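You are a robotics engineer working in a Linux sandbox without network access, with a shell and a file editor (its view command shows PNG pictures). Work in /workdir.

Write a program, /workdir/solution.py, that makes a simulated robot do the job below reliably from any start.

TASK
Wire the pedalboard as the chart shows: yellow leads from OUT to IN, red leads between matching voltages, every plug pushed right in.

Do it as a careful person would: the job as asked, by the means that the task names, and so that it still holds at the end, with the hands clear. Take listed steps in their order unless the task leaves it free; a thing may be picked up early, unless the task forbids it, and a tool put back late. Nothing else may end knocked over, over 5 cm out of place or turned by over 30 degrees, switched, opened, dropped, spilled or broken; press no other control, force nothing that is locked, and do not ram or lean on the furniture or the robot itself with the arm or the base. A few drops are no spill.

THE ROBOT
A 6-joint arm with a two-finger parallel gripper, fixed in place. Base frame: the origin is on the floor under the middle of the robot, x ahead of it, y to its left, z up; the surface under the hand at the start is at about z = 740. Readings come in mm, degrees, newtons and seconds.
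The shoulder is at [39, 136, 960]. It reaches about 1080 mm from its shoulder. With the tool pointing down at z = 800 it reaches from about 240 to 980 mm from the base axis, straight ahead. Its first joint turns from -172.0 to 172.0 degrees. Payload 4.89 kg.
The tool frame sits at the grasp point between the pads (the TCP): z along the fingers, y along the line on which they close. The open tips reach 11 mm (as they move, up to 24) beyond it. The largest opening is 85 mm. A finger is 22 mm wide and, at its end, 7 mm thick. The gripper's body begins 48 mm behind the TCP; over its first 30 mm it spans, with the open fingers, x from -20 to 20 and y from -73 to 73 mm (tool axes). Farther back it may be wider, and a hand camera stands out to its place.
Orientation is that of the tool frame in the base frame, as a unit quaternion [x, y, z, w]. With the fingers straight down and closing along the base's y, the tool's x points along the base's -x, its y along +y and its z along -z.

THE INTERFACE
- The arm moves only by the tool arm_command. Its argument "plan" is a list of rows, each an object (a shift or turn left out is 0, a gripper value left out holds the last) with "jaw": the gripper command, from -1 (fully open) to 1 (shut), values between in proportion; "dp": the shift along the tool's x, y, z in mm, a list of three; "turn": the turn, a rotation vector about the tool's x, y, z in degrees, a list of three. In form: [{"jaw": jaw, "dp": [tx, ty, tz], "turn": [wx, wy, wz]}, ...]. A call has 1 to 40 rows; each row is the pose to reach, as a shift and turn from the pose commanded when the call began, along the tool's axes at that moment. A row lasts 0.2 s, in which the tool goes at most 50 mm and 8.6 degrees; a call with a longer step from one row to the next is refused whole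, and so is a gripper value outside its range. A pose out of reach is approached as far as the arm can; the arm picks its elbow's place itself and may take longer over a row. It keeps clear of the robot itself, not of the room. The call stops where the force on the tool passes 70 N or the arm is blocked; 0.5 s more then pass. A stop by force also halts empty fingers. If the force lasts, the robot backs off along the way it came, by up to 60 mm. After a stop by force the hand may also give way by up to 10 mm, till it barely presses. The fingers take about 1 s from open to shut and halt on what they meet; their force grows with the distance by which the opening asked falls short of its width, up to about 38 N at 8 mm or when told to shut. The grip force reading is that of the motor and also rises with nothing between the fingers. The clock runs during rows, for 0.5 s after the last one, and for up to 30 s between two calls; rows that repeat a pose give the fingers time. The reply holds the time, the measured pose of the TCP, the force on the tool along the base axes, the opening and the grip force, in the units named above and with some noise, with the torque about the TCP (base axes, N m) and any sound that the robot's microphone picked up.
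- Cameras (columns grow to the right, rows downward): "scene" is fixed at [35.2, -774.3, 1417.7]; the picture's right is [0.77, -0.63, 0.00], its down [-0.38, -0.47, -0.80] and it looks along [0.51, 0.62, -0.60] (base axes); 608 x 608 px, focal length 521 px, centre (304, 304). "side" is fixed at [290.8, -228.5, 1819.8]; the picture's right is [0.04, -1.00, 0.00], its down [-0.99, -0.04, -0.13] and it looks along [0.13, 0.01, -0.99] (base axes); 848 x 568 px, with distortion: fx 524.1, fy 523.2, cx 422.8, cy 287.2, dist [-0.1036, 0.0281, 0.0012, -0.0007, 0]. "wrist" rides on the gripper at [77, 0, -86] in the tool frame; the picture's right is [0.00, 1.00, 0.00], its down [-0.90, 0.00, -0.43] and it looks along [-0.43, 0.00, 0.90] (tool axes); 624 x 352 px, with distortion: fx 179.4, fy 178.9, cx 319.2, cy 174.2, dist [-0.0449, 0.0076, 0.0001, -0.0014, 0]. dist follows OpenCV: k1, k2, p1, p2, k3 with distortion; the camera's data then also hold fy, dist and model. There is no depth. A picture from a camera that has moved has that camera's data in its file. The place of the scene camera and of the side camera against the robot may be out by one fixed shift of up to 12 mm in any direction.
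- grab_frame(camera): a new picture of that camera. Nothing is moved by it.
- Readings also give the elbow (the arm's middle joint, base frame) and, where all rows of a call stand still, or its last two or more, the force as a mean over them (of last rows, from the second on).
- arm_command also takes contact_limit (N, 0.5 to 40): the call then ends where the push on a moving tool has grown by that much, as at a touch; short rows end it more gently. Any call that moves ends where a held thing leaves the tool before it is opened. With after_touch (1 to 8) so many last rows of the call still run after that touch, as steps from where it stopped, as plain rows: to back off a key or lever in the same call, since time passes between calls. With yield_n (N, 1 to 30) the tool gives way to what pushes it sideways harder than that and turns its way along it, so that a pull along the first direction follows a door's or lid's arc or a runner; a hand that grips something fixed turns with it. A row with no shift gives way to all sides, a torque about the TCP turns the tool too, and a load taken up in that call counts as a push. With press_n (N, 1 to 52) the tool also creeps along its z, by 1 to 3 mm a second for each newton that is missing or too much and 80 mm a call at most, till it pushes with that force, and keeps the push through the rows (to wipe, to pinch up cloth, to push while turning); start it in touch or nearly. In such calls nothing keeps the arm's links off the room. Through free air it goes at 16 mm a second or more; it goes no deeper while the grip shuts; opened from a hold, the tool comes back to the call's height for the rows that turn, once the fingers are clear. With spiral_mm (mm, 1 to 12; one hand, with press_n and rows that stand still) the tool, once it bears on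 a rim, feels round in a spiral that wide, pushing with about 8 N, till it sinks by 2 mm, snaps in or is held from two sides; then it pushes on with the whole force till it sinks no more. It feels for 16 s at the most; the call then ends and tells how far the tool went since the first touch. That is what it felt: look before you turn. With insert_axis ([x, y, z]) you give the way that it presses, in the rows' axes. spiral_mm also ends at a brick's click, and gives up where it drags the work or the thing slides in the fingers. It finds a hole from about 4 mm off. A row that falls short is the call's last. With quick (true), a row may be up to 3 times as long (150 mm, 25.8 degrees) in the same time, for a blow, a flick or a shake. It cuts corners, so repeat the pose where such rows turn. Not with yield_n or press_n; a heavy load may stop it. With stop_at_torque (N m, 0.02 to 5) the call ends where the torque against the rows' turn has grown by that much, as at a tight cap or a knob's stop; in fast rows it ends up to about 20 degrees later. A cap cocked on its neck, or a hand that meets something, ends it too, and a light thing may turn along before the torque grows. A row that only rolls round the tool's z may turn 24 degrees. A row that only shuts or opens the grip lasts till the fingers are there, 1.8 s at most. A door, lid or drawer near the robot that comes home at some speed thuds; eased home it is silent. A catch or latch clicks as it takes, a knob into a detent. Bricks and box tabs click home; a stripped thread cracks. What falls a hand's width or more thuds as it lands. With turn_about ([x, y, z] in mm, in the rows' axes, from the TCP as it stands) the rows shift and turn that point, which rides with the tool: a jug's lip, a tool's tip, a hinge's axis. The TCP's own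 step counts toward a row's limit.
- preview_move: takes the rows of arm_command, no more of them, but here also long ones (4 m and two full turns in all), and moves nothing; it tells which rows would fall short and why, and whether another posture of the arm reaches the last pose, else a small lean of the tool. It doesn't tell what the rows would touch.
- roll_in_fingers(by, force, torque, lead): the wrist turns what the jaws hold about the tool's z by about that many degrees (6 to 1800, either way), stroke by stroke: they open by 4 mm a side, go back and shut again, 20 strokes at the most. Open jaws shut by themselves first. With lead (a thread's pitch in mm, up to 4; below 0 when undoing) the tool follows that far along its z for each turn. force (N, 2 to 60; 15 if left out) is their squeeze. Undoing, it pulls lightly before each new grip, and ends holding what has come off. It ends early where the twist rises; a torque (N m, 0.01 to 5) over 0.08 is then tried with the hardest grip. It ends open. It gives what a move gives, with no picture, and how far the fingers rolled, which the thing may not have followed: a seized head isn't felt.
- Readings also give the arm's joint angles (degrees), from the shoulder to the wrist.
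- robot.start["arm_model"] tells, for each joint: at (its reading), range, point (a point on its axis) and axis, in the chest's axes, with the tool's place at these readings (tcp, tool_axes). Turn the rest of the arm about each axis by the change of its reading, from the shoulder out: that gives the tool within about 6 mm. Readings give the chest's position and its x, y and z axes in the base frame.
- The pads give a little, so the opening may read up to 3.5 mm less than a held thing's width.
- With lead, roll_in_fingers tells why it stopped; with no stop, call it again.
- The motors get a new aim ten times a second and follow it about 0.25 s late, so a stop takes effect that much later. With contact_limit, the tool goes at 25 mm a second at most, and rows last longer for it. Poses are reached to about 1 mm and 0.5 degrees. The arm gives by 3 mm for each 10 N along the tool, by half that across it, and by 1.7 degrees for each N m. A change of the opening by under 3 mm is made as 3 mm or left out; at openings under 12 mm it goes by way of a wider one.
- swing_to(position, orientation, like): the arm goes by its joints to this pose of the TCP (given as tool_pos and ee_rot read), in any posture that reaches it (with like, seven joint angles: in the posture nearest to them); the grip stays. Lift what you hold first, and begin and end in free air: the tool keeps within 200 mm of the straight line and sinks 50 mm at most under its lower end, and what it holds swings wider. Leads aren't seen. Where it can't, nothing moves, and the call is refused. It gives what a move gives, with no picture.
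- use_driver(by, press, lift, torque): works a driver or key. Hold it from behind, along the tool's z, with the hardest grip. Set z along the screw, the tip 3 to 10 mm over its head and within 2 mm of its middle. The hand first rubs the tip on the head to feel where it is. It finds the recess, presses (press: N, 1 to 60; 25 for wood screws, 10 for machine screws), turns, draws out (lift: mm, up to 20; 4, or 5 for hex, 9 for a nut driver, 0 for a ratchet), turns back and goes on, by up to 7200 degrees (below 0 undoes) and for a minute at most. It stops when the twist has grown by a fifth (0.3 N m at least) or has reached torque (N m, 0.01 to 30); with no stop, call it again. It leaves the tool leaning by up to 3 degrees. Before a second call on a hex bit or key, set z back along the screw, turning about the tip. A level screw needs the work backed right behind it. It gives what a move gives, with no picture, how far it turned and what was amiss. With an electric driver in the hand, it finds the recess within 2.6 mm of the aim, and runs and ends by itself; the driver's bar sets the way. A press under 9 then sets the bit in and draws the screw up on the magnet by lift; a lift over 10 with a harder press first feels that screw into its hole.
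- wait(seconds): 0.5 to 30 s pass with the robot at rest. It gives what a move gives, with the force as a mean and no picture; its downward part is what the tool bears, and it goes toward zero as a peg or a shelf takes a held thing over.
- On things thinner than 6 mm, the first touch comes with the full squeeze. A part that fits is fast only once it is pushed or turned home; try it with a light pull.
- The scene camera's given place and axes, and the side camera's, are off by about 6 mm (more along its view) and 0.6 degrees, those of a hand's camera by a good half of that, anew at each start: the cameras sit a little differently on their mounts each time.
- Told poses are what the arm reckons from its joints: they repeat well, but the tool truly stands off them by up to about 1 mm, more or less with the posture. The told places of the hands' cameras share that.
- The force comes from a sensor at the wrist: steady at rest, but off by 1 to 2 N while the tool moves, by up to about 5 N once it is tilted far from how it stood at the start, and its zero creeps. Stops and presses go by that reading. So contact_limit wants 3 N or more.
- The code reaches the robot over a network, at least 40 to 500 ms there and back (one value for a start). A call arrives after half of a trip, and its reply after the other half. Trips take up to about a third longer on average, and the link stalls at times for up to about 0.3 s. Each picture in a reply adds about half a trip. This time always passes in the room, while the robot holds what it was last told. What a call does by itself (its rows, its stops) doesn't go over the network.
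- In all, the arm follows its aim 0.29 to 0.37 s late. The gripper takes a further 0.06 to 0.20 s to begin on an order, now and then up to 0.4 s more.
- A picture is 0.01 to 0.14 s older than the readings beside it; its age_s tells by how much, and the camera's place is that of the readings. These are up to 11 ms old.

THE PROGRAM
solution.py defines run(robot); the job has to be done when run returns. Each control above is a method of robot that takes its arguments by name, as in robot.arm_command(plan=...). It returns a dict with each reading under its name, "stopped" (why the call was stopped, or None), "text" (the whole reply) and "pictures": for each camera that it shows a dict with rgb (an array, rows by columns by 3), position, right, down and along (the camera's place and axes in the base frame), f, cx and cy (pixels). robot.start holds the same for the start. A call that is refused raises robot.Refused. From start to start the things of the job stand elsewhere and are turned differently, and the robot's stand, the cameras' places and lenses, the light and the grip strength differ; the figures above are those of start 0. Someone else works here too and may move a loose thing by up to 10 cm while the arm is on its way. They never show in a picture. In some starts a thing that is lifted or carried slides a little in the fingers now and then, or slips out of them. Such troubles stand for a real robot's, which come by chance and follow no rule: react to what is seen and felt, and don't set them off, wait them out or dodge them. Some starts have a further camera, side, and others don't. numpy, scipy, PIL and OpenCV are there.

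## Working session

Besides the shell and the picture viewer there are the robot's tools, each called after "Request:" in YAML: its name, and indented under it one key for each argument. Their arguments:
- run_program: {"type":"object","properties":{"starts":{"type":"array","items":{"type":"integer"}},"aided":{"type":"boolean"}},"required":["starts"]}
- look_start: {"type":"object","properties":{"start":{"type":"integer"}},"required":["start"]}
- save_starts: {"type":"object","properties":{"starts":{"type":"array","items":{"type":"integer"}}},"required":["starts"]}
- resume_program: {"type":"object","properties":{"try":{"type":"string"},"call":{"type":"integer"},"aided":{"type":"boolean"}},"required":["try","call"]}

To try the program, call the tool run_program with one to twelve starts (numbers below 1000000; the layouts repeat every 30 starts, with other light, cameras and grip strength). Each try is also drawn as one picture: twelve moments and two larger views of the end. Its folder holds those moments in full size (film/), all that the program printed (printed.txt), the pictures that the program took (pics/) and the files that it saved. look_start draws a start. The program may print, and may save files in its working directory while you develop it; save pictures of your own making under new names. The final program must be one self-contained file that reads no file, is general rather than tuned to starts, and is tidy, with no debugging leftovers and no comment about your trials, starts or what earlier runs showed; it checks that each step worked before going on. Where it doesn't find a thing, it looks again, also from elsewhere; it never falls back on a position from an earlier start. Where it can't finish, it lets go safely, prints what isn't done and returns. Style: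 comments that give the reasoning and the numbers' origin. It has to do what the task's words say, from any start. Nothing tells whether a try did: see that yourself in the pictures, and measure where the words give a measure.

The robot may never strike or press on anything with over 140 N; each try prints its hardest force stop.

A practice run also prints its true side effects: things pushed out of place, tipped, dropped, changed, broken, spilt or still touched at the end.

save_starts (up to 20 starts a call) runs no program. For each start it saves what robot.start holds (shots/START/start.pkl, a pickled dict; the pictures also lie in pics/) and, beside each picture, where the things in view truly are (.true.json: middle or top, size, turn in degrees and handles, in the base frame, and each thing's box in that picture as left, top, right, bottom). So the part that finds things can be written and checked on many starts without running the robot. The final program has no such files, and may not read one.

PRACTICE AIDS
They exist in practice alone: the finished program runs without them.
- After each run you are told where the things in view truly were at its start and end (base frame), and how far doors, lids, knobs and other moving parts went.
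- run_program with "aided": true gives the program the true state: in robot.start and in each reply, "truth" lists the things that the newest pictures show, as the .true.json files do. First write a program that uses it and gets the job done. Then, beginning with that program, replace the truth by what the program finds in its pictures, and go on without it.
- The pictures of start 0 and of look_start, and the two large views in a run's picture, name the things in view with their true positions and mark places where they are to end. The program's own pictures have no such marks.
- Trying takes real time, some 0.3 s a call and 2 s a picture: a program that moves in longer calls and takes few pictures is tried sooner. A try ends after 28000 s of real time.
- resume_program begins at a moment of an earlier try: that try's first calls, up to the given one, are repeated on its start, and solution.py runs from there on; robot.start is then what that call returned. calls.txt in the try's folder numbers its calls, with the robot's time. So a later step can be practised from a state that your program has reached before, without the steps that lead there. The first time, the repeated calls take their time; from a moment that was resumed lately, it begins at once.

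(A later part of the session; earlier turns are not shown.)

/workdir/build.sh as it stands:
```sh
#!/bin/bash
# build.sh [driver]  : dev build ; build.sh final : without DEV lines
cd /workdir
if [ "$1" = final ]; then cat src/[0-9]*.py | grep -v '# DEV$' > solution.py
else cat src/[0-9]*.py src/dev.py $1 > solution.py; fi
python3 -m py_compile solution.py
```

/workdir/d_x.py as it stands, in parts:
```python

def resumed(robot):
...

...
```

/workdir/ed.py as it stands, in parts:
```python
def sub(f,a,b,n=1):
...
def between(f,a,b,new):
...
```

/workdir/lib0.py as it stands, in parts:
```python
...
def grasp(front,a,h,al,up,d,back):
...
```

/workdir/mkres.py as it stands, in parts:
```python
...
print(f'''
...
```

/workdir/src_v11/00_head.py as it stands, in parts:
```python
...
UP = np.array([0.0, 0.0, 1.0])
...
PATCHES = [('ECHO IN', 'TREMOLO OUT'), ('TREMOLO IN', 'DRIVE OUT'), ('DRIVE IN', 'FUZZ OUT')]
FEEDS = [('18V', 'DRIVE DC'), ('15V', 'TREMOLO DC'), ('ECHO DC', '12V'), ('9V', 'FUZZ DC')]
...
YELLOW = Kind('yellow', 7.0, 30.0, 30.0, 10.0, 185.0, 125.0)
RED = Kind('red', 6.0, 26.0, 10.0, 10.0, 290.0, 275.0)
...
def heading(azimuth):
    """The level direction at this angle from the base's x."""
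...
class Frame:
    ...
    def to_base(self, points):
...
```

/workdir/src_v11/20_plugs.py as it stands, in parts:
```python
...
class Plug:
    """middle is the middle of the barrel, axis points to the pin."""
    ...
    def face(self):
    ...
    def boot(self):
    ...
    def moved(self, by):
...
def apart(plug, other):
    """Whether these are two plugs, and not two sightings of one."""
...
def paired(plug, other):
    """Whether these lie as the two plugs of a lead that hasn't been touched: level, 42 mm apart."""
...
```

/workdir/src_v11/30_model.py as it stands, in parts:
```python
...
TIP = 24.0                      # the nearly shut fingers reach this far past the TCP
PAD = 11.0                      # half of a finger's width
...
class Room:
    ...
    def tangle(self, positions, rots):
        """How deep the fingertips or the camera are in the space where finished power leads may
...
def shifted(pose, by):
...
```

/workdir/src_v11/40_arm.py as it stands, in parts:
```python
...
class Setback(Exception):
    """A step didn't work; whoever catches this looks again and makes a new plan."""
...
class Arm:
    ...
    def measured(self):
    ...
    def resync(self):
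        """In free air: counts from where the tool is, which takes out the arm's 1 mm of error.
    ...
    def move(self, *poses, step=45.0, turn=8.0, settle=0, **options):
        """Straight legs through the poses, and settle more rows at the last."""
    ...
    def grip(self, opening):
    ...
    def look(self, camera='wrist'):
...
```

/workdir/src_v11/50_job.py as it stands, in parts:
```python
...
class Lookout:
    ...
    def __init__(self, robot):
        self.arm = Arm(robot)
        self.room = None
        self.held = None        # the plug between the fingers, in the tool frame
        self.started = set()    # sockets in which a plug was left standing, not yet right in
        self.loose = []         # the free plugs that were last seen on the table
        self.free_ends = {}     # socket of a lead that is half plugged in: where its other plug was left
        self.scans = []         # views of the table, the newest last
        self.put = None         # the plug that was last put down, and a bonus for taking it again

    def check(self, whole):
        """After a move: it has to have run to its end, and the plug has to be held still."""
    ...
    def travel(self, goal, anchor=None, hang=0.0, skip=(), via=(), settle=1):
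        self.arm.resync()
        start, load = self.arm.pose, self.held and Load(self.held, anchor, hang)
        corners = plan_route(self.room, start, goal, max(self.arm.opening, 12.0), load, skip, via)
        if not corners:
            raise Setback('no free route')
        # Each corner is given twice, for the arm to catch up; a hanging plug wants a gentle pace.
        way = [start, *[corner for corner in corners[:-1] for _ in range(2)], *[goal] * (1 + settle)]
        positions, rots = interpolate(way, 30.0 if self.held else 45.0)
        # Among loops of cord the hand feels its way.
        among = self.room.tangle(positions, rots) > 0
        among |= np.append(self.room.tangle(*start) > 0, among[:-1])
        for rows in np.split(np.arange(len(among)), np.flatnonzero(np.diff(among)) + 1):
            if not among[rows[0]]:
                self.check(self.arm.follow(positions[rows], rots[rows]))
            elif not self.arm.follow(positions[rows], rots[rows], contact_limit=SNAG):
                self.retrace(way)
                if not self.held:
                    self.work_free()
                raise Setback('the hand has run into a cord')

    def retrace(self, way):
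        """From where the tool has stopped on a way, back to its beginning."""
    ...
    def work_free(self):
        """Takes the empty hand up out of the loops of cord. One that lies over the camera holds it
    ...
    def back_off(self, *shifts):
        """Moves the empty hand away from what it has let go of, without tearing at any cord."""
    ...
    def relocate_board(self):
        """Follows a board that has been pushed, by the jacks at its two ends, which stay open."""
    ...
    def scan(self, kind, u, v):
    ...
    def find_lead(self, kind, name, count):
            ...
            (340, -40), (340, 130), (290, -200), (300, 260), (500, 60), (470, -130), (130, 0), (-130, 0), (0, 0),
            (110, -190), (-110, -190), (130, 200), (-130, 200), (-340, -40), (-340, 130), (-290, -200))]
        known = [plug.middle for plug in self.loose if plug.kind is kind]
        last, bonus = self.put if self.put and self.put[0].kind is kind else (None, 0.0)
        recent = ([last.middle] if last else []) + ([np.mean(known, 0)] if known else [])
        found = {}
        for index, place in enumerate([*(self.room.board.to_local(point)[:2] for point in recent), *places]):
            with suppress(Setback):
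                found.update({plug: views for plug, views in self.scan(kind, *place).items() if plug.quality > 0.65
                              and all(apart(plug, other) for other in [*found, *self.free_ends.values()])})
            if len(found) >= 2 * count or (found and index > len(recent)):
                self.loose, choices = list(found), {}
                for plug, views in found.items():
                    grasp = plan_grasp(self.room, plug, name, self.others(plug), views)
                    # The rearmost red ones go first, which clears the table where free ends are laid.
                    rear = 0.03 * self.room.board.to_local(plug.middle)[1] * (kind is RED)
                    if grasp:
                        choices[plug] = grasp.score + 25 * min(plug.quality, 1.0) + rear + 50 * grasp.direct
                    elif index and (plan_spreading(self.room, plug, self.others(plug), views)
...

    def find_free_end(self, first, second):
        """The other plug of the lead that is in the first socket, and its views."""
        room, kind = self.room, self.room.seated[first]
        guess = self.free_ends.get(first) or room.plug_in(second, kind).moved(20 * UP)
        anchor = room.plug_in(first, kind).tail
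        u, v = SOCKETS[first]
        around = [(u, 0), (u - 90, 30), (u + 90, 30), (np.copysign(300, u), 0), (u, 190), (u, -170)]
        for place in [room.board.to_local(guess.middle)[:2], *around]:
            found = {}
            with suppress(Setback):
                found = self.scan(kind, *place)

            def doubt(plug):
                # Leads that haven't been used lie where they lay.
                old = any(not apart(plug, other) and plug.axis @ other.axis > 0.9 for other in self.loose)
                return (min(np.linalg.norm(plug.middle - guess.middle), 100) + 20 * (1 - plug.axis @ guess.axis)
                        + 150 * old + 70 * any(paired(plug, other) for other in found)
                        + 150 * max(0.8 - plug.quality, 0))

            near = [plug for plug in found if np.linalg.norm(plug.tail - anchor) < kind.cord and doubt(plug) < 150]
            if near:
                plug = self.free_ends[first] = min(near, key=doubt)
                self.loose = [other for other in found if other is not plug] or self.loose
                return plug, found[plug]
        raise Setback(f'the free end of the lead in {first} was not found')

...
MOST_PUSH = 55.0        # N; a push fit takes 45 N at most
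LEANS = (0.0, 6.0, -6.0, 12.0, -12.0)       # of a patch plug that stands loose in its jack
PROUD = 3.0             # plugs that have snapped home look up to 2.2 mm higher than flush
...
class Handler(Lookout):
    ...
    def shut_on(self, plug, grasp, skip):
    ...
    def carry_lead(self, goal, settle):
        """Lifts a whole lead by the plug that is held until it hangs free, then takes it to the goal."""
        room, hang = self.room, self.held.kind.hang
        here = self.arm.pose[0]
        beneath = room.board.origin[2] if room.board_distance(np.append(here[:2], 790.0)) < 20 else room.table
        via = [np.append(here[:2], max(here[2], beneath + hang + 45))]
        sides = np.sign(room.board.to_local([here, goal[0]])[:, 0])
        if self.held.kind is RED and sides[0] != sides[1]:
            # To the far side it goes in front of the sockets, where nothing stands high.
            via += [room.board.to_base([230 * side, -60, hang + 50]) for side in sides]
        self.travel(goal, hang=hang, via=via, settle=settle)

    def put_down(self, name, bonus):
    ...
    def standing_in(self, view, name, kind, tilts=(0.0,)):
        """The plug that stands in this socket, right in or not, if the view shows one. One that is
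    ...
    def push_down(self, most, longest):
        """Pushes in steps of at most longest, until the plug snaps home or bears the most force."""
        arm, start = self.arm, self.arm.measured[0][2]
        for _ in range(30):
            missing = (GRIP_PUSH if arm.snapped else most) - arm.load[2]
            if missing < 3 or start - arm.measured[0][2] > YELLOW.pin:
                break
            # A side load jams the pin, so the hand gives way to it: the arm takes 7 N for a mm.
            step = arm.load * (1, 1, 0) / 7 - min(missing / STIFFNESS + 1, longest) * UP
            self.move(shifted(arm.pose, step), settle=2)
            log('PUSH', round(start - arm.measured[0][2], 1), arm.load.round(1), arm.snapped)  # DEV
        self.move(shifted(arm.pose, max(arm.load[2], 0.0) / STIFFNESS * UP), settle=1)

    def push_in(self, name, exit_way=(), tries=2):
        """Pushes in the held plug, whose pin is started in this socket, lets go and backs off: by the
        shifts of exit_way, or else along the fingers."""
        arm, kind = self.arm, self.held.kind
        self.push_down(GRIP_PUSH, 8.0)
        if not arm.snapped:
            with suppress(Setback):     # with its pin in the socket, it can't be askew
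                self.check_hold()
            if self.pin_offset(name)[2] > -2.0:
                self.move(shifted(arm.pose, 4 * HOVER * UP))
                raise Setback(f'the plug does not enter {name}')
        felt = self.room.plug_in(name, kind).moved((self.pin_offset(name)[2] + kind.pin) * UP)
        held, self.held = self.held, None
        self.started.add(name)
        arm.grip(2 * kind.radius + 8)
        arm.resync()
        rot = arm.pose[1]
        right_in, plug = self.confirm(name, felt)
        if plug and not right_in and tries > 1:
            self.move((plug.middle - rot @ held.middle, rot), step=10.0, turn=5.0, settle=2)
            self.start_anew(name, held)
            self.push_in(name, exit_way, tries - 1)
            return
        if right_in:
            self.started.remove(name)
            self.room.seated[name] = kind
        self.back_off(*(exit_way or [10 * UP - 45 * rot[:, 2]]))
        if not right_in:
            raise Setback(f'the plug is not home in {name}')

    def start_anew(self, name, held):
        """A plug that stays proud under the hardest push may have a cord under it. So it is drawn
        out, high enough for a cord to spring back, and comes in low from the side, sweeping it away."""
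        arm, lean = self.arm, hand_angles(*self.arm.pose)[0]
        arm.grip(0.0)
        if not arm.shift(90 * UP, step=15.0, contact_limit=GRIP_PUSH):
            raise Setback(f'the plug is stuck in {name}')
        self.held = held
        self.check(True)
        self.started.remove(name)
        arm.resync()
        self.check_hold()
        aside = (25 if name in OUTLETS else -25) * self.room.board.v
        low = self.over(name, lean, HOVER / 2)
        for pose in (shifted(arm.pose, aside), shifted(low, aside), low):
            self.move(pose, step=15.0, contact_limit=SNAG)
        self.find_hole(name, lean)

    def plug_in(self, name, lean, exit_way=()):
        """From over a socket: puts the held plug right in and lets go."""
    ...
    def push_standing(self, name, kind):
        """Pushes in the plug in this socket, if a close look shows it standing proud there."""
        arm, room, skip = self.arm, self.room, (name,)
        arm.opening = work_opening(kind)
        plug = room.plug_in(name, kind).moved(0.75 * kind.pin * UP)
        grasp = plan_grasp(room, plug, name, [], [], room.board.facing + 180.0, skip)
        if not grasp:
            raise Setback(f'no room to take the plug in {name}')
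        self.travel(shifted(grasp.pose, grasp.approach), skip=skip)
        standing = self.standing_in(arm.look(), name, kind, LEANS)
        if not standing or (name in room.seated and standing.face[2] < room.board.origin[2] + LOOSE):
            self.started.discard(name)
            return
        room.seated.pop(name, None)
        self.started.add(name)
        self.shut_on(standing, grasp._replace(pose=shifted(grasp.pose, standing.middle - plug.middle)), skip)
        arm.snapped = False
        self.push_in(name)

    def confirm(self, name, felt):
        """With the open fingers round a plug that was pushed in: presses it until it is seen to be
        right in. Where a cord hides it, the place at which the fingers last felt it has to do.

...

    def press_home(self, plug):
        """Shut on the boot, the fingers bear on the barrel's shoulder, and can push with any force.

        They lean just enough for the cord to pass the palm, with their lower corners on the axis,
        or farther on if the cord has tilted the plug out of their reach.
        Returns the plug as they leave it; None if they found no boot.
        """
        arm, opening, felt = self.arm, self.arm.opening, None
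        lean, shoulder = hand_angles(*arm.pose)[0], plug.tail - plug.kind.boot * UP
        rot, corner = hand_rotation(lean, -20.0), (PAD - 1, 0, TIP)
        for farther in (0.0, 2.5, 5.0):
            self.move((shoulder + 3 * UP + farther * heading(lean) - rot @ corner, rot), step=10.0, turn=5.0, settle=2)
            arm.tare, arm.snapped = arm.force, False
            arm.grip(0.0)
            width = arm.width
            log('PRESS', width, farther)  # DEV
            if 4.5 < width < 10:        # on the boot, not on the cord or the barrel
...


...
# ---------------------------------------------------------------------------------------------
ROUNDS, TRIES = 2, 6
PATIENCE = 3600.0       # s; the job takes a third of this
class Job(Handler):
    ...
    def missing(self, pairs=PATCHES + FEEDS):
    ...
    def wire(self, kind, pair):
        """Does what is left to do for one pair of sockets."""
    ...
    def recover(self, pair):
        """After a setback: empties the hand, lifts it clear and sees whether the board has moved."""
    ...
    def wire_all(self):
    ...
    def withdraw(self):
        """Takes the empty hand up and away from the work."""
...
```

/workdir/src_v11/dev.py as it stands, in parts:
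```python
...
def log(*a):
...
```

```bash
cd /workdir && cat > e1.py <<'E'
from ed import *
sub(J,"""        self.put = None         # the plug that was last put down, and a bonus for taking it again
""","""        self.put = None         # the plug that was last put down, and a bonus for taking it again
        self.wary = 0           # on how many more routes the hand feels its way throughout
""")
sub(J,"""        among = self.room.tangle(positions, rots) > 0
        among |= np.append(self.room.tangle(*start) > 0, among[:-1])
""","""        among = (self.room.tangle(positions, rots) > 0) | (self.wary > 0)
        among |= np.append(self.room.tangle(*start) > 0, among[:-1])
        self.wary -= 1
""")
sub(J,"""                self.retrace(way)
                if not self.held:
                    self.work_free()
""","""                self.wary = 3
                self.retrace(way)
                if not self.held:
                    self.work_free()
""")
sub(J,"""                found.update({plug: views for plug, views in self.scan(kind, *place).items() if plug.quality > 0.65
                              and all(apart(plug, other) for other in [*found, *self.free_ends.values()])})
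""","""                seen = self.scan(kind, *place)
                found.update({plug: views for plug, views in seen.items() if plug.quality > 0.65
                              and all(apart(plug, other) for other in found) and not self.maybe_tied(plug, seen)})
""")
sub(J,"""    def find_free_end(self, first, second):
""","""    def maybe_tied(self, plug, seen):
        \"\"\"Whether this plug could be the free end of a lead that is half plugged in. That may lie
        well off the place where it was left, but has no other plug of those seen at its side.\"\"\"
        alone = not any(paired(plug, other) for other in seen)
        return any(not apart(plug, end) or alone and np.linalg.norm(plug.middle - end.middle) < 120
                   for end in self.free_ends.values())

    def find_free_end(self, first, second):
""")
sub(J,"""        self.travel(goal, hang=hang, via=via, settle=settle)
""","""        if self.free_ends:      # it might be one of those, or lie under one's cord
            self.wary = max(self.wary, 1)
        self.travel(goal, hang=hang, via=via, settle=settle)
""")
sub(J,"""LEANS = (""","""BOOT = 4.5              # the fingers read more than this on a boot, less on a cord
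LEANS = (""")
sub(J,"""            if missing < 3 or start - arm.measured[0][2] > YELLOW.pin:
                break
""","""            if missing < 3 or arm.width < BOOT or start - arm.measured[0][2] > YELLOW.pin:
                break
""")
sub(J,"""            self.move(shifted(arm.pose, step), settle=2)
""","""            whole = arm.move(shifted(arm.pose, step), settle=2)
            if arm.snapped and not whole:       # one that had jammed goes home with a jolt
                arm.resync()
                return
            self.check(whole)
""")
between(J,"""        self.started.add(name)
        arm.grip(2 * kind.radius + 8)
""","    def start_anew","""        rot = arm.pose[1]
        right_in, plug = self.confirm(name, felt)
        if plug and not right_in and tries > 1:
            self.move((plug.middle - rot @ held.middle, rot), step=10.0, turn=5.0, settle=2)
            self.start_anew(name, held)
            self.push_in(name, exit_way, tries - 1)
            return
        self.back_off(*(exit_way or [10 * UP - 45 * rot[:, 2]]))
        if not right_in:
            raise Setback(f'the plug is not home in {name}')

""")
between(J,"""        room.seated.pop(name, None)
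        self.started.add(name)
""","    def press_home","""        room.seated.pop(name, None)
        arm.snapped = False
        if standing.face[2] > plug.face[2] - 2 or kind is YELLOW and standing.face[2] > room.board.origin[2] + 8:
            self.started.add(name)
            self.shut_on(standing, grasp._replace(pose=shifted(grasp.pose, standing.middle - plug.middle)), skip)
            self.push_in(name)
            return
XX
""")
E
echo; grep -n "def paired" -A8 src/20_plugs.py; grep -n "def apart" -A5 src/20_plugs.py
```

```text
43:def paired(plug, other):
44-    """Whether these lie as the two plugs of a lead that hasn't been touched: level, 42 mm apart."""
45-    offset = other.middle - plug.middle
46-    return abs(np.linalg.norm(offset) - 42) < 5 and abs(offset @ plug.axis) < 10 and plug.axis @ other.axis > 0.97
47-
48-
49-def white_balance(views, board):
50-    """Gains that take a camera's colour cast off, judged by the bare table round the board."""
51-    spots = board.to_base(grid(np.arange(-380, 381, 20), np.arange(-130, 180, 20), [-BOARD_HEIGHT]))
38:def apart(plug, other):
39-    """Whether these are two plugs, and not two sightings of one."""
40-    return np.linalg.norm(plug.middle - other.middle) > 10 and np.linalg.norm(plug.boot - other.boot) > 5
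41-
42-
43-def paired(plug, other):
```

```bash
cd /workdir && python3 - <<'E'
s=open('e1.py').read()
i=s.index('between(J,"""        room.seated.pop(name, None)')
s=s[:i]+'''between(J,"""        room.seated.pop(name, None)
        self.started.add(name)
""","    def press_home","""        room.seated.pop(name, None)
        self.started.add(name)
        arm.snapped = False
        if standing.face[2] > room.board.origin[2] + 6:
            self.shut_on(standing, grasp._replace(pose=shifted(grasp.pose, standing.middle - plug.middle)), skip)
            self.push_in(name)
        else:       # round the barrel of so low a plug, the fingers would meet its neighbour
            right_in = self.confirm(name, standing)[0]
            self.back_off(grasp.approach)
            if not right_in:
                raise Setback(f'the plug is not home in {name}')

    def confirm(self, name, felt):
        \\"\\"\\"Lets go of a plug that was pushed in, and presses it until it is seen to be right in.
        Where a cord hides it, the place at which the fingers last felt it has to do.

        Returns whether it is right in, and the plug as it stands, if that is known.
        \\"\\"\\"
        arm, home = self.arm, self.room.plug_in(name, felt.kind)
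        self.started.add(name)
        arm.grip(2 * home.kind.radius + 8)
        arm.resync()
        # With the pads beside the boot, the camera sees all of the barrel.
        beside_boot = (home.tail - 2 * UP - arm.pose[1] @ (PAD, 0, TIP), arm.pose[1])
        pressed = False
        for attempt in range(4):
            self.move(beside_boot, step=20.0, turn=5.0, settle=1)
            plug = self.standing_in(arm.look(), name, home.kind) or felt
            # Without a snap it has to have borne the hardest push, and to look flush.
            most = PROUD if arm.snapped else PROUD / 2 if pressed else -np.inf
            if plug and (plug.middle - home.middle)[2] < most:
                self.started.remove(name)
                self.room.seated[name] = home.kind
                return True, plug
            if not plug or attempt == 3:
                return False, plug
            felt = self.press_home(plug)
            pressed = felt is not None

""")
between(J,"""            width = arm.width
            log('PRESS'""","""        return felt
""","""            log('PRESS', arm.width, farther)  # DEV
            if BOOT < arm.width < 10:       # on the boot, not on the cord or the barrel
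                self.push_down(MOST_PUSH, 4.0)
            width = arm.width
            if BOOT < width < 10 or arm.snapped:
                felt = plug.moved((arm.measured[0] + rot @ corner - shoulder)[2] * UP)
                log('FELT', round(felt.face[2] - self.room.board.origin[2], 1))  # DEV
            arm.grip(opening)
            if felt or width > BOOT:
                break
""")
sub(J,"Returns the plug as they leave it; None if they found no boot.","Returns the plug as they leave it; None if they found no boot, or slid off it.")
'''
open('e1.py','w').write(s)
E
python3 e1.py && ./build.sh d_none.py && sed -n '/def push_down/,/def start_anew/p' src/50_job.py; grep -n " 73[0-9]\.\| 72[0-9]\." runs/042_start1265/calls.txt
```

```text
    def push_down(self, most, longest):
        """Pushes in steps of at most longest, until the plug snaps home or bears the most force."""
        arm, start = self.arm, self.arm.measured[0][2]
        for _ in range(30):
            missing = (GRIP_PUSH if arm.snapped else most) - arm.load[2]
            if missing < 3 or arm.width < BOOT or start - arm.measured[0][2] > YELLOW.pin:
                break
            # A side load jams the pin, so the hand gives way to it: the arm takes 7 N for a mm.
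            step = arm.load * (1, 1, 0) / 7 - min(missing / STIFFNESS + 1, longest) * UP
            whole = arm.move(shifted(arm.pose, step), settle=2)
            if arm.snapped and not whole:       # one that had jammed goes home with a jolt
                arm.resync()
                return
            self.check(whole)
            log('PUSH', round(start - arm.measured[0][2], 1), arm.load.round(1), arm.snapped)  # DEV
        self.move(shifted(arm.pose, max(arm.load[2], 0.0) / STIFFNESS * UP), settle=1)

    def push_in(self, name, exit_way=(), tries=2):
        """Pushes in the held plug, whose pin is started in this socket, lets go and backs off: by the
        shifts of exit_way, or else along the fingers."""
        arm, kind = self.arm, self.held.kind
        self.push_down(GRIP_PUSH, 8.0)
        if not arm.snapped:
            with suppress(Setback):     # with its pin in the socket, it can't be askew
                self.check_hold()
            if self.pin_offset(name)[2] > -2.0:
                self.move(shifted(arm.pose, 4 * HOVER * UP))
                raise Setback(f'the plug does not enter {name}')
        felt = self.room.plug_in(name, kind).moved((self.pin_offset(name)[2] + kind.pin) * UP)
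        held, self.held = self.held, None
        rot = arm.pose[1]
        right_in, plug = self.confirm(name, felt)
        if plug and not right_in and tries > 1:
            self.move((plug.middle - rot @ held.middle, rot), step=10.0, turn=5.0, settle=2)
            self.start_anew(name, held)
            self.push_in(name, exit_way, tries - 1)
            return
        self.back_off(*(exit_way or [10 * UP - 45 * rot[:, 2]]))
        if not right_in:
            raise Setback(f'the plug is not home in {name}')

    def start_anew(self, name, held):
363:363 721.2 s arm_command
364:364 722.4 s arm_command
365:365 722.6 s grab_frame
366:366 724.5 s arm_command
367:367 725.9 s arm_command
368:368 726.0 s grab_frame
369:369 728.1 s arm_command
370:370 730.2 s arm_command
371:371 731.6 s arm_command
372:372 733.0 s arm_command
373:373 734.4 s arm_command
374:374 735.9 s arm_command
375:375 737.3 s arm_command
376:376 738.3 s arm_command
377:377 738.4 s grab_frame
```

```bash
cd /workdir && python3 mkres.py 42_1265 > pre.py && cat > d_body.py <<'E'
def run(robot):
    job=resumed(robot); room=job.room; arm=job.arm; name='ECHO DC'
    for p in PATCHES+FEEDS[:2]:
        for n in p: room.seated[n]=YELLOW if p in PATCHES else RED
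    job.free_ends[name]=Plug(RED,room.board.to_base([-390,-64,-59.5]),heading(room.board.facing+105))
    arm.opening=20.
    print(job.confirm(name,room.plug_in(name,RED).moved(4*UP))[0])
    job.back_off(10*UP-45*arm.pose[1][:,2]); job.relocate_board()
    room.seated.pop(name,None); job.started.add(name)
    job.push_standing(name,RED); print(name in room.seated)
    # the other lead first, as after giving this one up
    job.wire(RED,FEEDS[3]); job.wire_all(); job.withdraw(); arm.look(); print(job.missing())
E
cat pre.py d_body.py > d_x.py; ./build.sh d_x.py
```

```text
(no output)
```

Request:
resume_program:
  try: "042_start1265"
  call: 366

```text
start 1265: the program crashed; ended at 864 s after 80 calls; force stops 0; side effects: none; picture: runs/043_start1265/film.png
truly, at the start (base frame, mm): yellow patch lead middle [620.0, -406.0, 744.0]; yellow patch plug middle [576.0, -335.0, 747.0], turned 37.0 degrees; yellow patch plug middle [616.0, -323.0, 747.0], turned -180.0 degrees; yellow patch lead middle [674.0, -384.0, 744.0]; yellow patch plug middle [665.0, -302.0, 747.0], turned 11.0 degrees; yellow patch plug middle [707.0, -308.0, 747.0], turned 154.0 degrees; yellow patch lead middle [803.0, -422.0, 744.0]; yellow patch plug middle [766.0, -347.0, 747.0], turned 31.0 degrees; yellow patch plug middle [808.0, -339.0, 747.0], turned 174.0 degrees; red power lead middle [584.0, 359.0, 742.0]; red power plug middle [551.0, 268.0, 746.0], turned 5.0 degrees; red power plug middle [593.0, 263.0, 746.0], turned 159.0 degrees; red power lead middle [650.0, 381.0, 742.0]; red power plug middle [635.0, 286.0, 746.0], turned 15.0 degrees; red power plug middle [677.0, 288.0, 746.0], turned 170.0 degrees; red power lead middle [878.0, 286.0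, 744.0]
truly, at the end (base frame, mm): yellow patch lead middle [680.0, 97.0, 891.0]; yellow patch plug middle [675.0, 75.0, 811.0], turned -13.0 degrees; yellow patch plug middle [681.0, 119.0, 811.0], turned -15.0 degrees; yellow patch lead middle [668.0, -7.0, 891.0]; yellow patch plug middle [661.0, -31.0, 811.0], turned 4.0 degrees; yellow patch plug middle [667.0, 15.0, 811.0], turned 1.0 degrees; yellow patch lead middle [653.0, -112.0, 891.0]; yellow patch plug middle [646.0, -135.0, 811.0], turned 1.0 degrees; yellow patch plug middle [652.0, -90.0, 811.0], turned -2.0 degrees; red power lead middle [687.0, 225.0, 779.0]; red power plug middle [622.0, 359.0, 746.0], turned 30.0 degrees; red power plug middle [685.0, 149.0, 819.0], turned -26.0 degrees; red power lead middle [742.0, 70.0, 851.0]; red power plug middle [671.0, 45.0, 820.0], turned 142.0 degrees; red power plug middle [744.0, 11.0, 819.0], turned -103.0 degrees; red power lead middle [790.0, 252.0, 742.0]
True
True
Traceback (most recent call last):
  File "solution.py", line 2339, in run
    job.wire(RED,FEEDS[3]); job.wire_all(); job.withdraw(); arm.look(); print(job.missing())
    ~~~~~~~~^^^^^^^^^^^^^^
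  File "solution.py", line 2179, in wire
    self.take_lead(kind, pair[0], len(self.missing(PATCHES if kind is YELLOW else FEEDS)))
    ~~~~~~~~~~~~~~^^^^^^^^^^^^^^^^^^^^^^^^^^^^^^^^^^^^^^^^^^^^^^^^^^^^^^^^^^^^^^^^^^^^^^^^
  File "solution.py", line 2001, in take_lead
    plug, direct = self.pick(*self.find_lead(kind, name, count), name)
                   ~~~~~~~~~^^^^^^^^^^^^^^^^^^^^^^^^^^^^^^^^^^^^^^^^^^
  File "solution.py", line 1681, in pick
    raise Setback('there was no room to take the plug')
<run_path>.Setback: there was no room to take the plug
```

```bash
cd /workdir && awk '/^INSPECT/{exit} {print}' runs/043_start1265/log.txt | grep -v "^   t[0-9]* .*[0-9] $\|^   k\|^HOLD" | cut -c1-130 | head -70
```

```text
STANDING ECHO DC 0 -3.375 -0.6 1.03 
PRESS 7.6 0.0
PUSH 0.0 [-2.8  0.3  9.3] False
PUSH -0.2 [-2.  -0.4 18.2] False
   t736 (6.8/0.0) 3r  p [683.8, 148.4, 858.8] F [-1.1, 1.9, 20.0] w 7.6 e7.2/0.27 ['heard: snap']
PUSH 3.6 [-2.3  1.8 19.2] True
FELT 1.6
STANDING ECHO DC 0 0.625 -0.5 1.04 
BOARD AT [ 0.4 -0.1  0. ] 0.2 7 [ 3.6 -3.9  0. ]
STANDING ECHO DC 0 -1.375 0.8 1.03 
STANDING ECHO DC 0 -1.125 0.5 1.02 
PRESS 6.8 0.0
PUSH 0.0 [-0.5 -0.8  8.2] False
PUSH 0.1 [-1.2 -0.8 16.1] False
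PUSH 0.1 [-3.6 -0.7 24.6] False
PUSH 0.2 [-3.4  0.6 32.2] False
PUSH 3.1 [-1.3  0.5 34.3] False
PUSH 3.4 [-3.4  1.4 42.1] False
PUSH 3.9 [-4.1  0.9 48.4] False
PUSH 4.1 [-6.2  0.3 55. ] False
FELT 0.2
STANDING ECHO DC 0 -0.125 0.9 0.91 
SCAN red -340 -40 ['(-358 -92 -59.5 az128 el0 q1.03)']
SCAN red -340 130 ['(-210 115 -59.5 az268 el0 q0.55)']
SCAN red -290 -200 ['(-358 -93 -59.5 az128 el0 q1.03)']
SCAN red -300 260 []
SCAN red -500 60 []
SCAN red -470 -130 ['(-358 -92 -59.5 az127 el0 q1.01)']
BOARD red -130 0 []
BOARD red 130 0 []
BOARD red 0 0 []
SCAN red -110 -190 []
SCAN red 110 -190 []
SCAN red -130 200 ['(-214 130 -59.5 az298 el0 q0.86)', '(-207 117 -59.5 az298 el0 q0.83)']
SLIDE (-214 130 -59.5 az298 el0 q0.86) ['(-212 130 -59.5 az298 el0 q0.87)', '(-207 119 -59.5 az308 el0 q0.84)'] [31.1 30.4  0. ]
```

```bash
cd /workdir && python3 - <<'E'
s=open('d_body.py').read()
s=s.replace("    job.wire(RED,FEEDS[3]); job.wire_all()","""    for _ in range(6):
        try:
            job.wire(RED,FEEDS[3]); break
        except Setback as s:
            log('SETBACK',s); print(s); job.recover(FEEDS[3])
    job.wire_all()""")
open('d_body.py','w').write(s)
E
cat pre.py d_body.py > d_x.py; ./build.sh d_x.py
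```

```text
(no output)
```

Request:
resume_program:
  try: "042_start1265"
  call: 366

```text
start 1265: the program ran to its end; ended at 1293 s after 267 calls; force stops 0; side effects: none; picture: runs/044_start1265/film.png
truly, at the start (base frame, mm): yellow patch lead middle [620.0, -406.0, 744.0]; yellow patch plug middle [576.0, -335.0, 747.0], turned 37.0 degrees; yellow patch plug middle [616.0, -323.0, 747.0], turned -180.0 degrees; yellow patch lead middle [674.0, -384.0, 744.0]; yellow patch plug middle [665.0, -302.0, 747.0], turned 11.0 degrees; yellow patch plug middle [707.0, -308.0, 747.0], turned 154.0 degrees; yellow patch lead middle [803.0, -422.0, 744.0]; yellow patch plug middle [766.0, -347.0, 747.0], turned 31.0 degrees; yellow patch plug middle [808.0, -339.0, 747.0], turned 174.0 degrees; red power lead middle [584.0, 359.0, 742.0]; red power plug middle [551.0, 268.0, 746.0], turned 5.0 degrees; red power plug middle [593.0, 263.0, 746.0], turned 159.0 degrees; red power lead middle [650.0, 381.0, 742.0]; red power plug middle [635.0, 286.0, 746.0], turned 15.0 degrees; red power plug middle [677.0, 288.0, 746.0], turned 170.0 degrees; red power lead middle [878.0, 286.0, 744.0]
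truly, at the end (base frame, mm): yellow patch lead middle [679.0, 97.0, 891.0]; yellow patch plug middle [675.0, 74.0, 811.0], turned -13.0 degrees; yellow patch plug middle [681.0, 119.0, 811.0], turned -14.0 degrees; yellow patch lead middle [668.0, -7.0, 891.0]; yellow patch plug middle [661.0, -31.0, 811.0], turned 3.0 degrees; yellow patch plug middle [667.0, 15.0, 811.0], turned 0.0 degrees; yellow patch lead middle [653.0, -112.0, 891.0]; yellow patch plug middle [646.0, -135.0, 811.0], turned 1.0 degrees; yellow patch plug middle [652.0, -90.0, 811.0], turned -2.0 degrees; red power lead middle [702.0, 68.0, 867.0]; red power plug middle [736.0, -48.0, 819.0], turned -148.0 degrees; red power plug middle [685.0, 149.0, 819.0], turned -29.0 degrees; red power lead middle [742.0, 70.0, 852.0]; red power plug middle [671.0, 45.0, 820.0], turned 143.0 degrees; red power plug middle [744.0, 11.0, 819.0], turned -103.0 degrees; red power lead middle [685.0, -85.0, 847.0]
True
True
there was no room to take the plug
there was no room to take the plug
the fingers shut to 18 mm
something is in the way
[]
```

```bash
cd /workdir && awk '/^SLIDE/{f=1} /^INSPECT/{exit} f{print}' runs/044_start1265/log.txt | grep -v "^   t[0-9]* .*[0-9] $\|^   k\|^HOLD\|^PUSH\|^FIT\|^RESYNC\|\[\]$" | cut -c1-130 | head -50; grep "^INSPECT" runs/044_start1265/log.txt | cut -c9- | tr '\n' ';'
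```

```text
SLIDE (-216 130 -59.5 az298 el0 q0.86) ['(-214 130 -59.5 az298 el0 q0.86)', '(-206 117 -59.5 az298 el0 q0.77)'] [31.1 30.4  0. ]
SETBACK there was no room to take the plug
BOARD AT [-0.2 -0.5  0. ] -0.03 4 [ 2.9 -7.5  0. ]
SCAN red -212 124 ['(-193 146 -59.5 az298 el0 q0.95)', '(-197 124 -59.5 az308 el0 q0.94)']
SCAN red -340 -40 ['(-361 -93 -59.5 az129 el0 q1.03)']
SLIDE (-193 146 -59.5 az298 el0 q0.95) ['(-191 146 -59.5 az298 el0 q0.97)', '(-199 125 -59.5 az316 el0 q0.89)'] [31.1 30.4  0. ]
SETBACK there was no room to take the plug
BOARD AT [-0.3 -0.1  0. ] 0.06 7 [ 3.  -6.6  0. ]
SCAN red -195 135 ['(-180 150 -59.5 az297 el0 q0.98)', '(-194 125 -59.5 az318 el0 q0.87)']
SCAN red -340 -40 ['(-361 -93 -59.5 az129 el0 q1.04)']
GRASP -4.2 [289.  48.  -0.] 42.0 True 
SETBACK the fingers shut to 18 mm
BOARD AT [0.2 0.5 0. ] 0.08 5 [ 3.8 -7.1  0. ]
SCAN red -187 137 ['(-198 126 -59.5 az304 el0 q0.96)', '(-184 147 -59.5 az287 el0 q0.88)']
SCAN red -340 -40 ['(-361 -93 -59.5 az129 el0 q1.03)']
SCAN red -340 130 ['(-198 125 -59.5 az298 el0 q0.96)', '(-183 147 -59.5 az287 el0 q0.93)']
GRASP -5.3 [279.  48.  -0.] 42.0 True 
   t974 (2.1/0.0) 5r {'contact_limit': 8.0} p [828.6, 165.9, 771.0] F [-1.2, -0.4, 0.0] w 22.7 e0.0/0.00 ["stopped in row 5: the f
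SETBACK something is in the way
SCAN red -191 136 ['(-199 126 -59.5 az304 el0 q0.93)', '(-185 146 -59.5 az287 el0 q0.86)']
SCAN red -340 -40 ['(-361 -93 -59.5 az130 el0 q1.02)']
SCAN red -340 130 ['(-181 147 -59.5 az278 el0 q0.90)', '(-199 126 -59.5 az298 el0 q0.88)']
GRASP -4.5 [279.  48.  -0.] 42.0 True 
LAY (-32 284 -59.5 az30 el0 q1.00)
PROBE 0 0 1.8 [ 0.8 -0.4 -2.6] [-2.1  1.3  9.1]
STANDING 9V 0 -6.125 0.2 1.03 
PRESS 7.2 0.0
   t1058 (6.4/0.0) 3r  p [728.0, -106.9, 860.4] F [-0.6, 0.4, 19.8] w 7.2 e6.1/0.76 ['heard: snap']
FELT 3.5
STANDING 9V 0 -1.625 0.1 1.05 
SCAN red -32 284 ['(-65 288 -59.5 az29 el0 q1.04)']
GRASP 6.6 [22. 32.  0.] 58.0 True 
PROBE 0 0 1.8 [ 0.3  0.1 -3.6] [1.4 3.4 5.2]
   t1137 (3.5/0.0) 3r  p [621.7, -171.2, 830.7] F [-0.8, 2.5, 16.2] w 11.9 e5.1/0.94 ['heard: snap']
STANDING FUZZ DC 0 0.125 -0.5 0.71 
SCAN red -390 -64 ['(-361 -93 -59.5 az129 el0 q1.03)']
GRASP 8.2 [121.  42.   0.] 48.0 True 
PROBE 0 0 1.6 [ 0.5 -0.1 -3.1] [-1.6  0.3  8. ]
   t1214 (8.0/0.0) 3r  p [733.4, -68.3, 835.1] F [-1.7, 2.1, 12.5] w 11.9 e3.4/0.18 ['heard: snap']
STANDING ECHO IN 0 -2.125 1.0 0.55 
STANDING TREMOLO OUT 0 -1.625 -0.6 0.54 
STANDING TREMOLO IN 0 -1.625 -4.6 0.42 
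STANDING TREMOLO DC 0 -0.125 -1.8 0.71 
STANDING ECHO DC 0 -1.125 0.1 0.66 
ECHO IN 2.125 1;TREMOLO OUT 1.625 0;TREMOLO IN 1.875 1;DRIVE OUT 1.625 0;DRIVE IN 2.875 1;FUZZ OUT 1.375 0;18V None 2;DRIVE DC 1.375 0;15V 1.375 0;TREMOLO DC -0.125 0;ECHO DC 0.875 0;9V None 2;FUZZ DC 0.625 0;12V -0.375 0;
```

```bash
cd /workdir && sed -i 's/^ROUNDS, TRIES = 2, 6/ROUNDS, TRIES = 3, 6/' src/50_job.py && cp -r src src_v12; python3 t45.py 'TREMOLO DC' 042; cp v/a.jpg v/b.jpg; python3 t45.py 'FUZZ DC' 042; python3 -c "
import cv2,numpy as np
cv2.imwrite('v/a.jpg',np.vstack([cv2.imread('v/b.jpg'),cv2.imread('v/a.jpg')]),[1,88])"
```

```text
(400, 1680, 3)
(400, 1680, 3)
```

View /workdir/v/a.jpg

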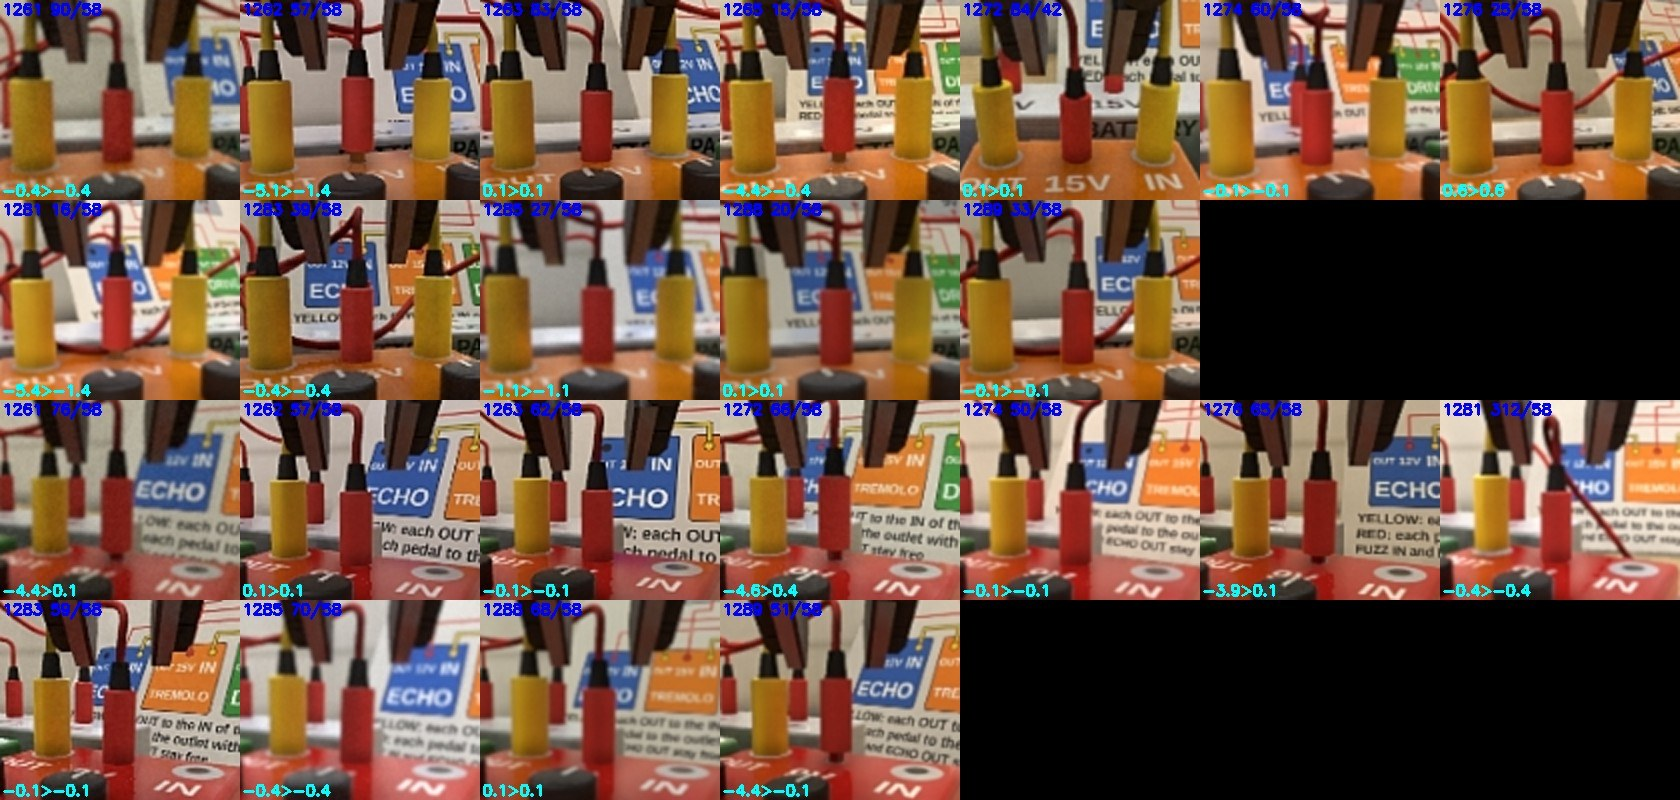

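```bash
cd /workdir && ./build.sh d_none.py
```

```text
(no output)
```

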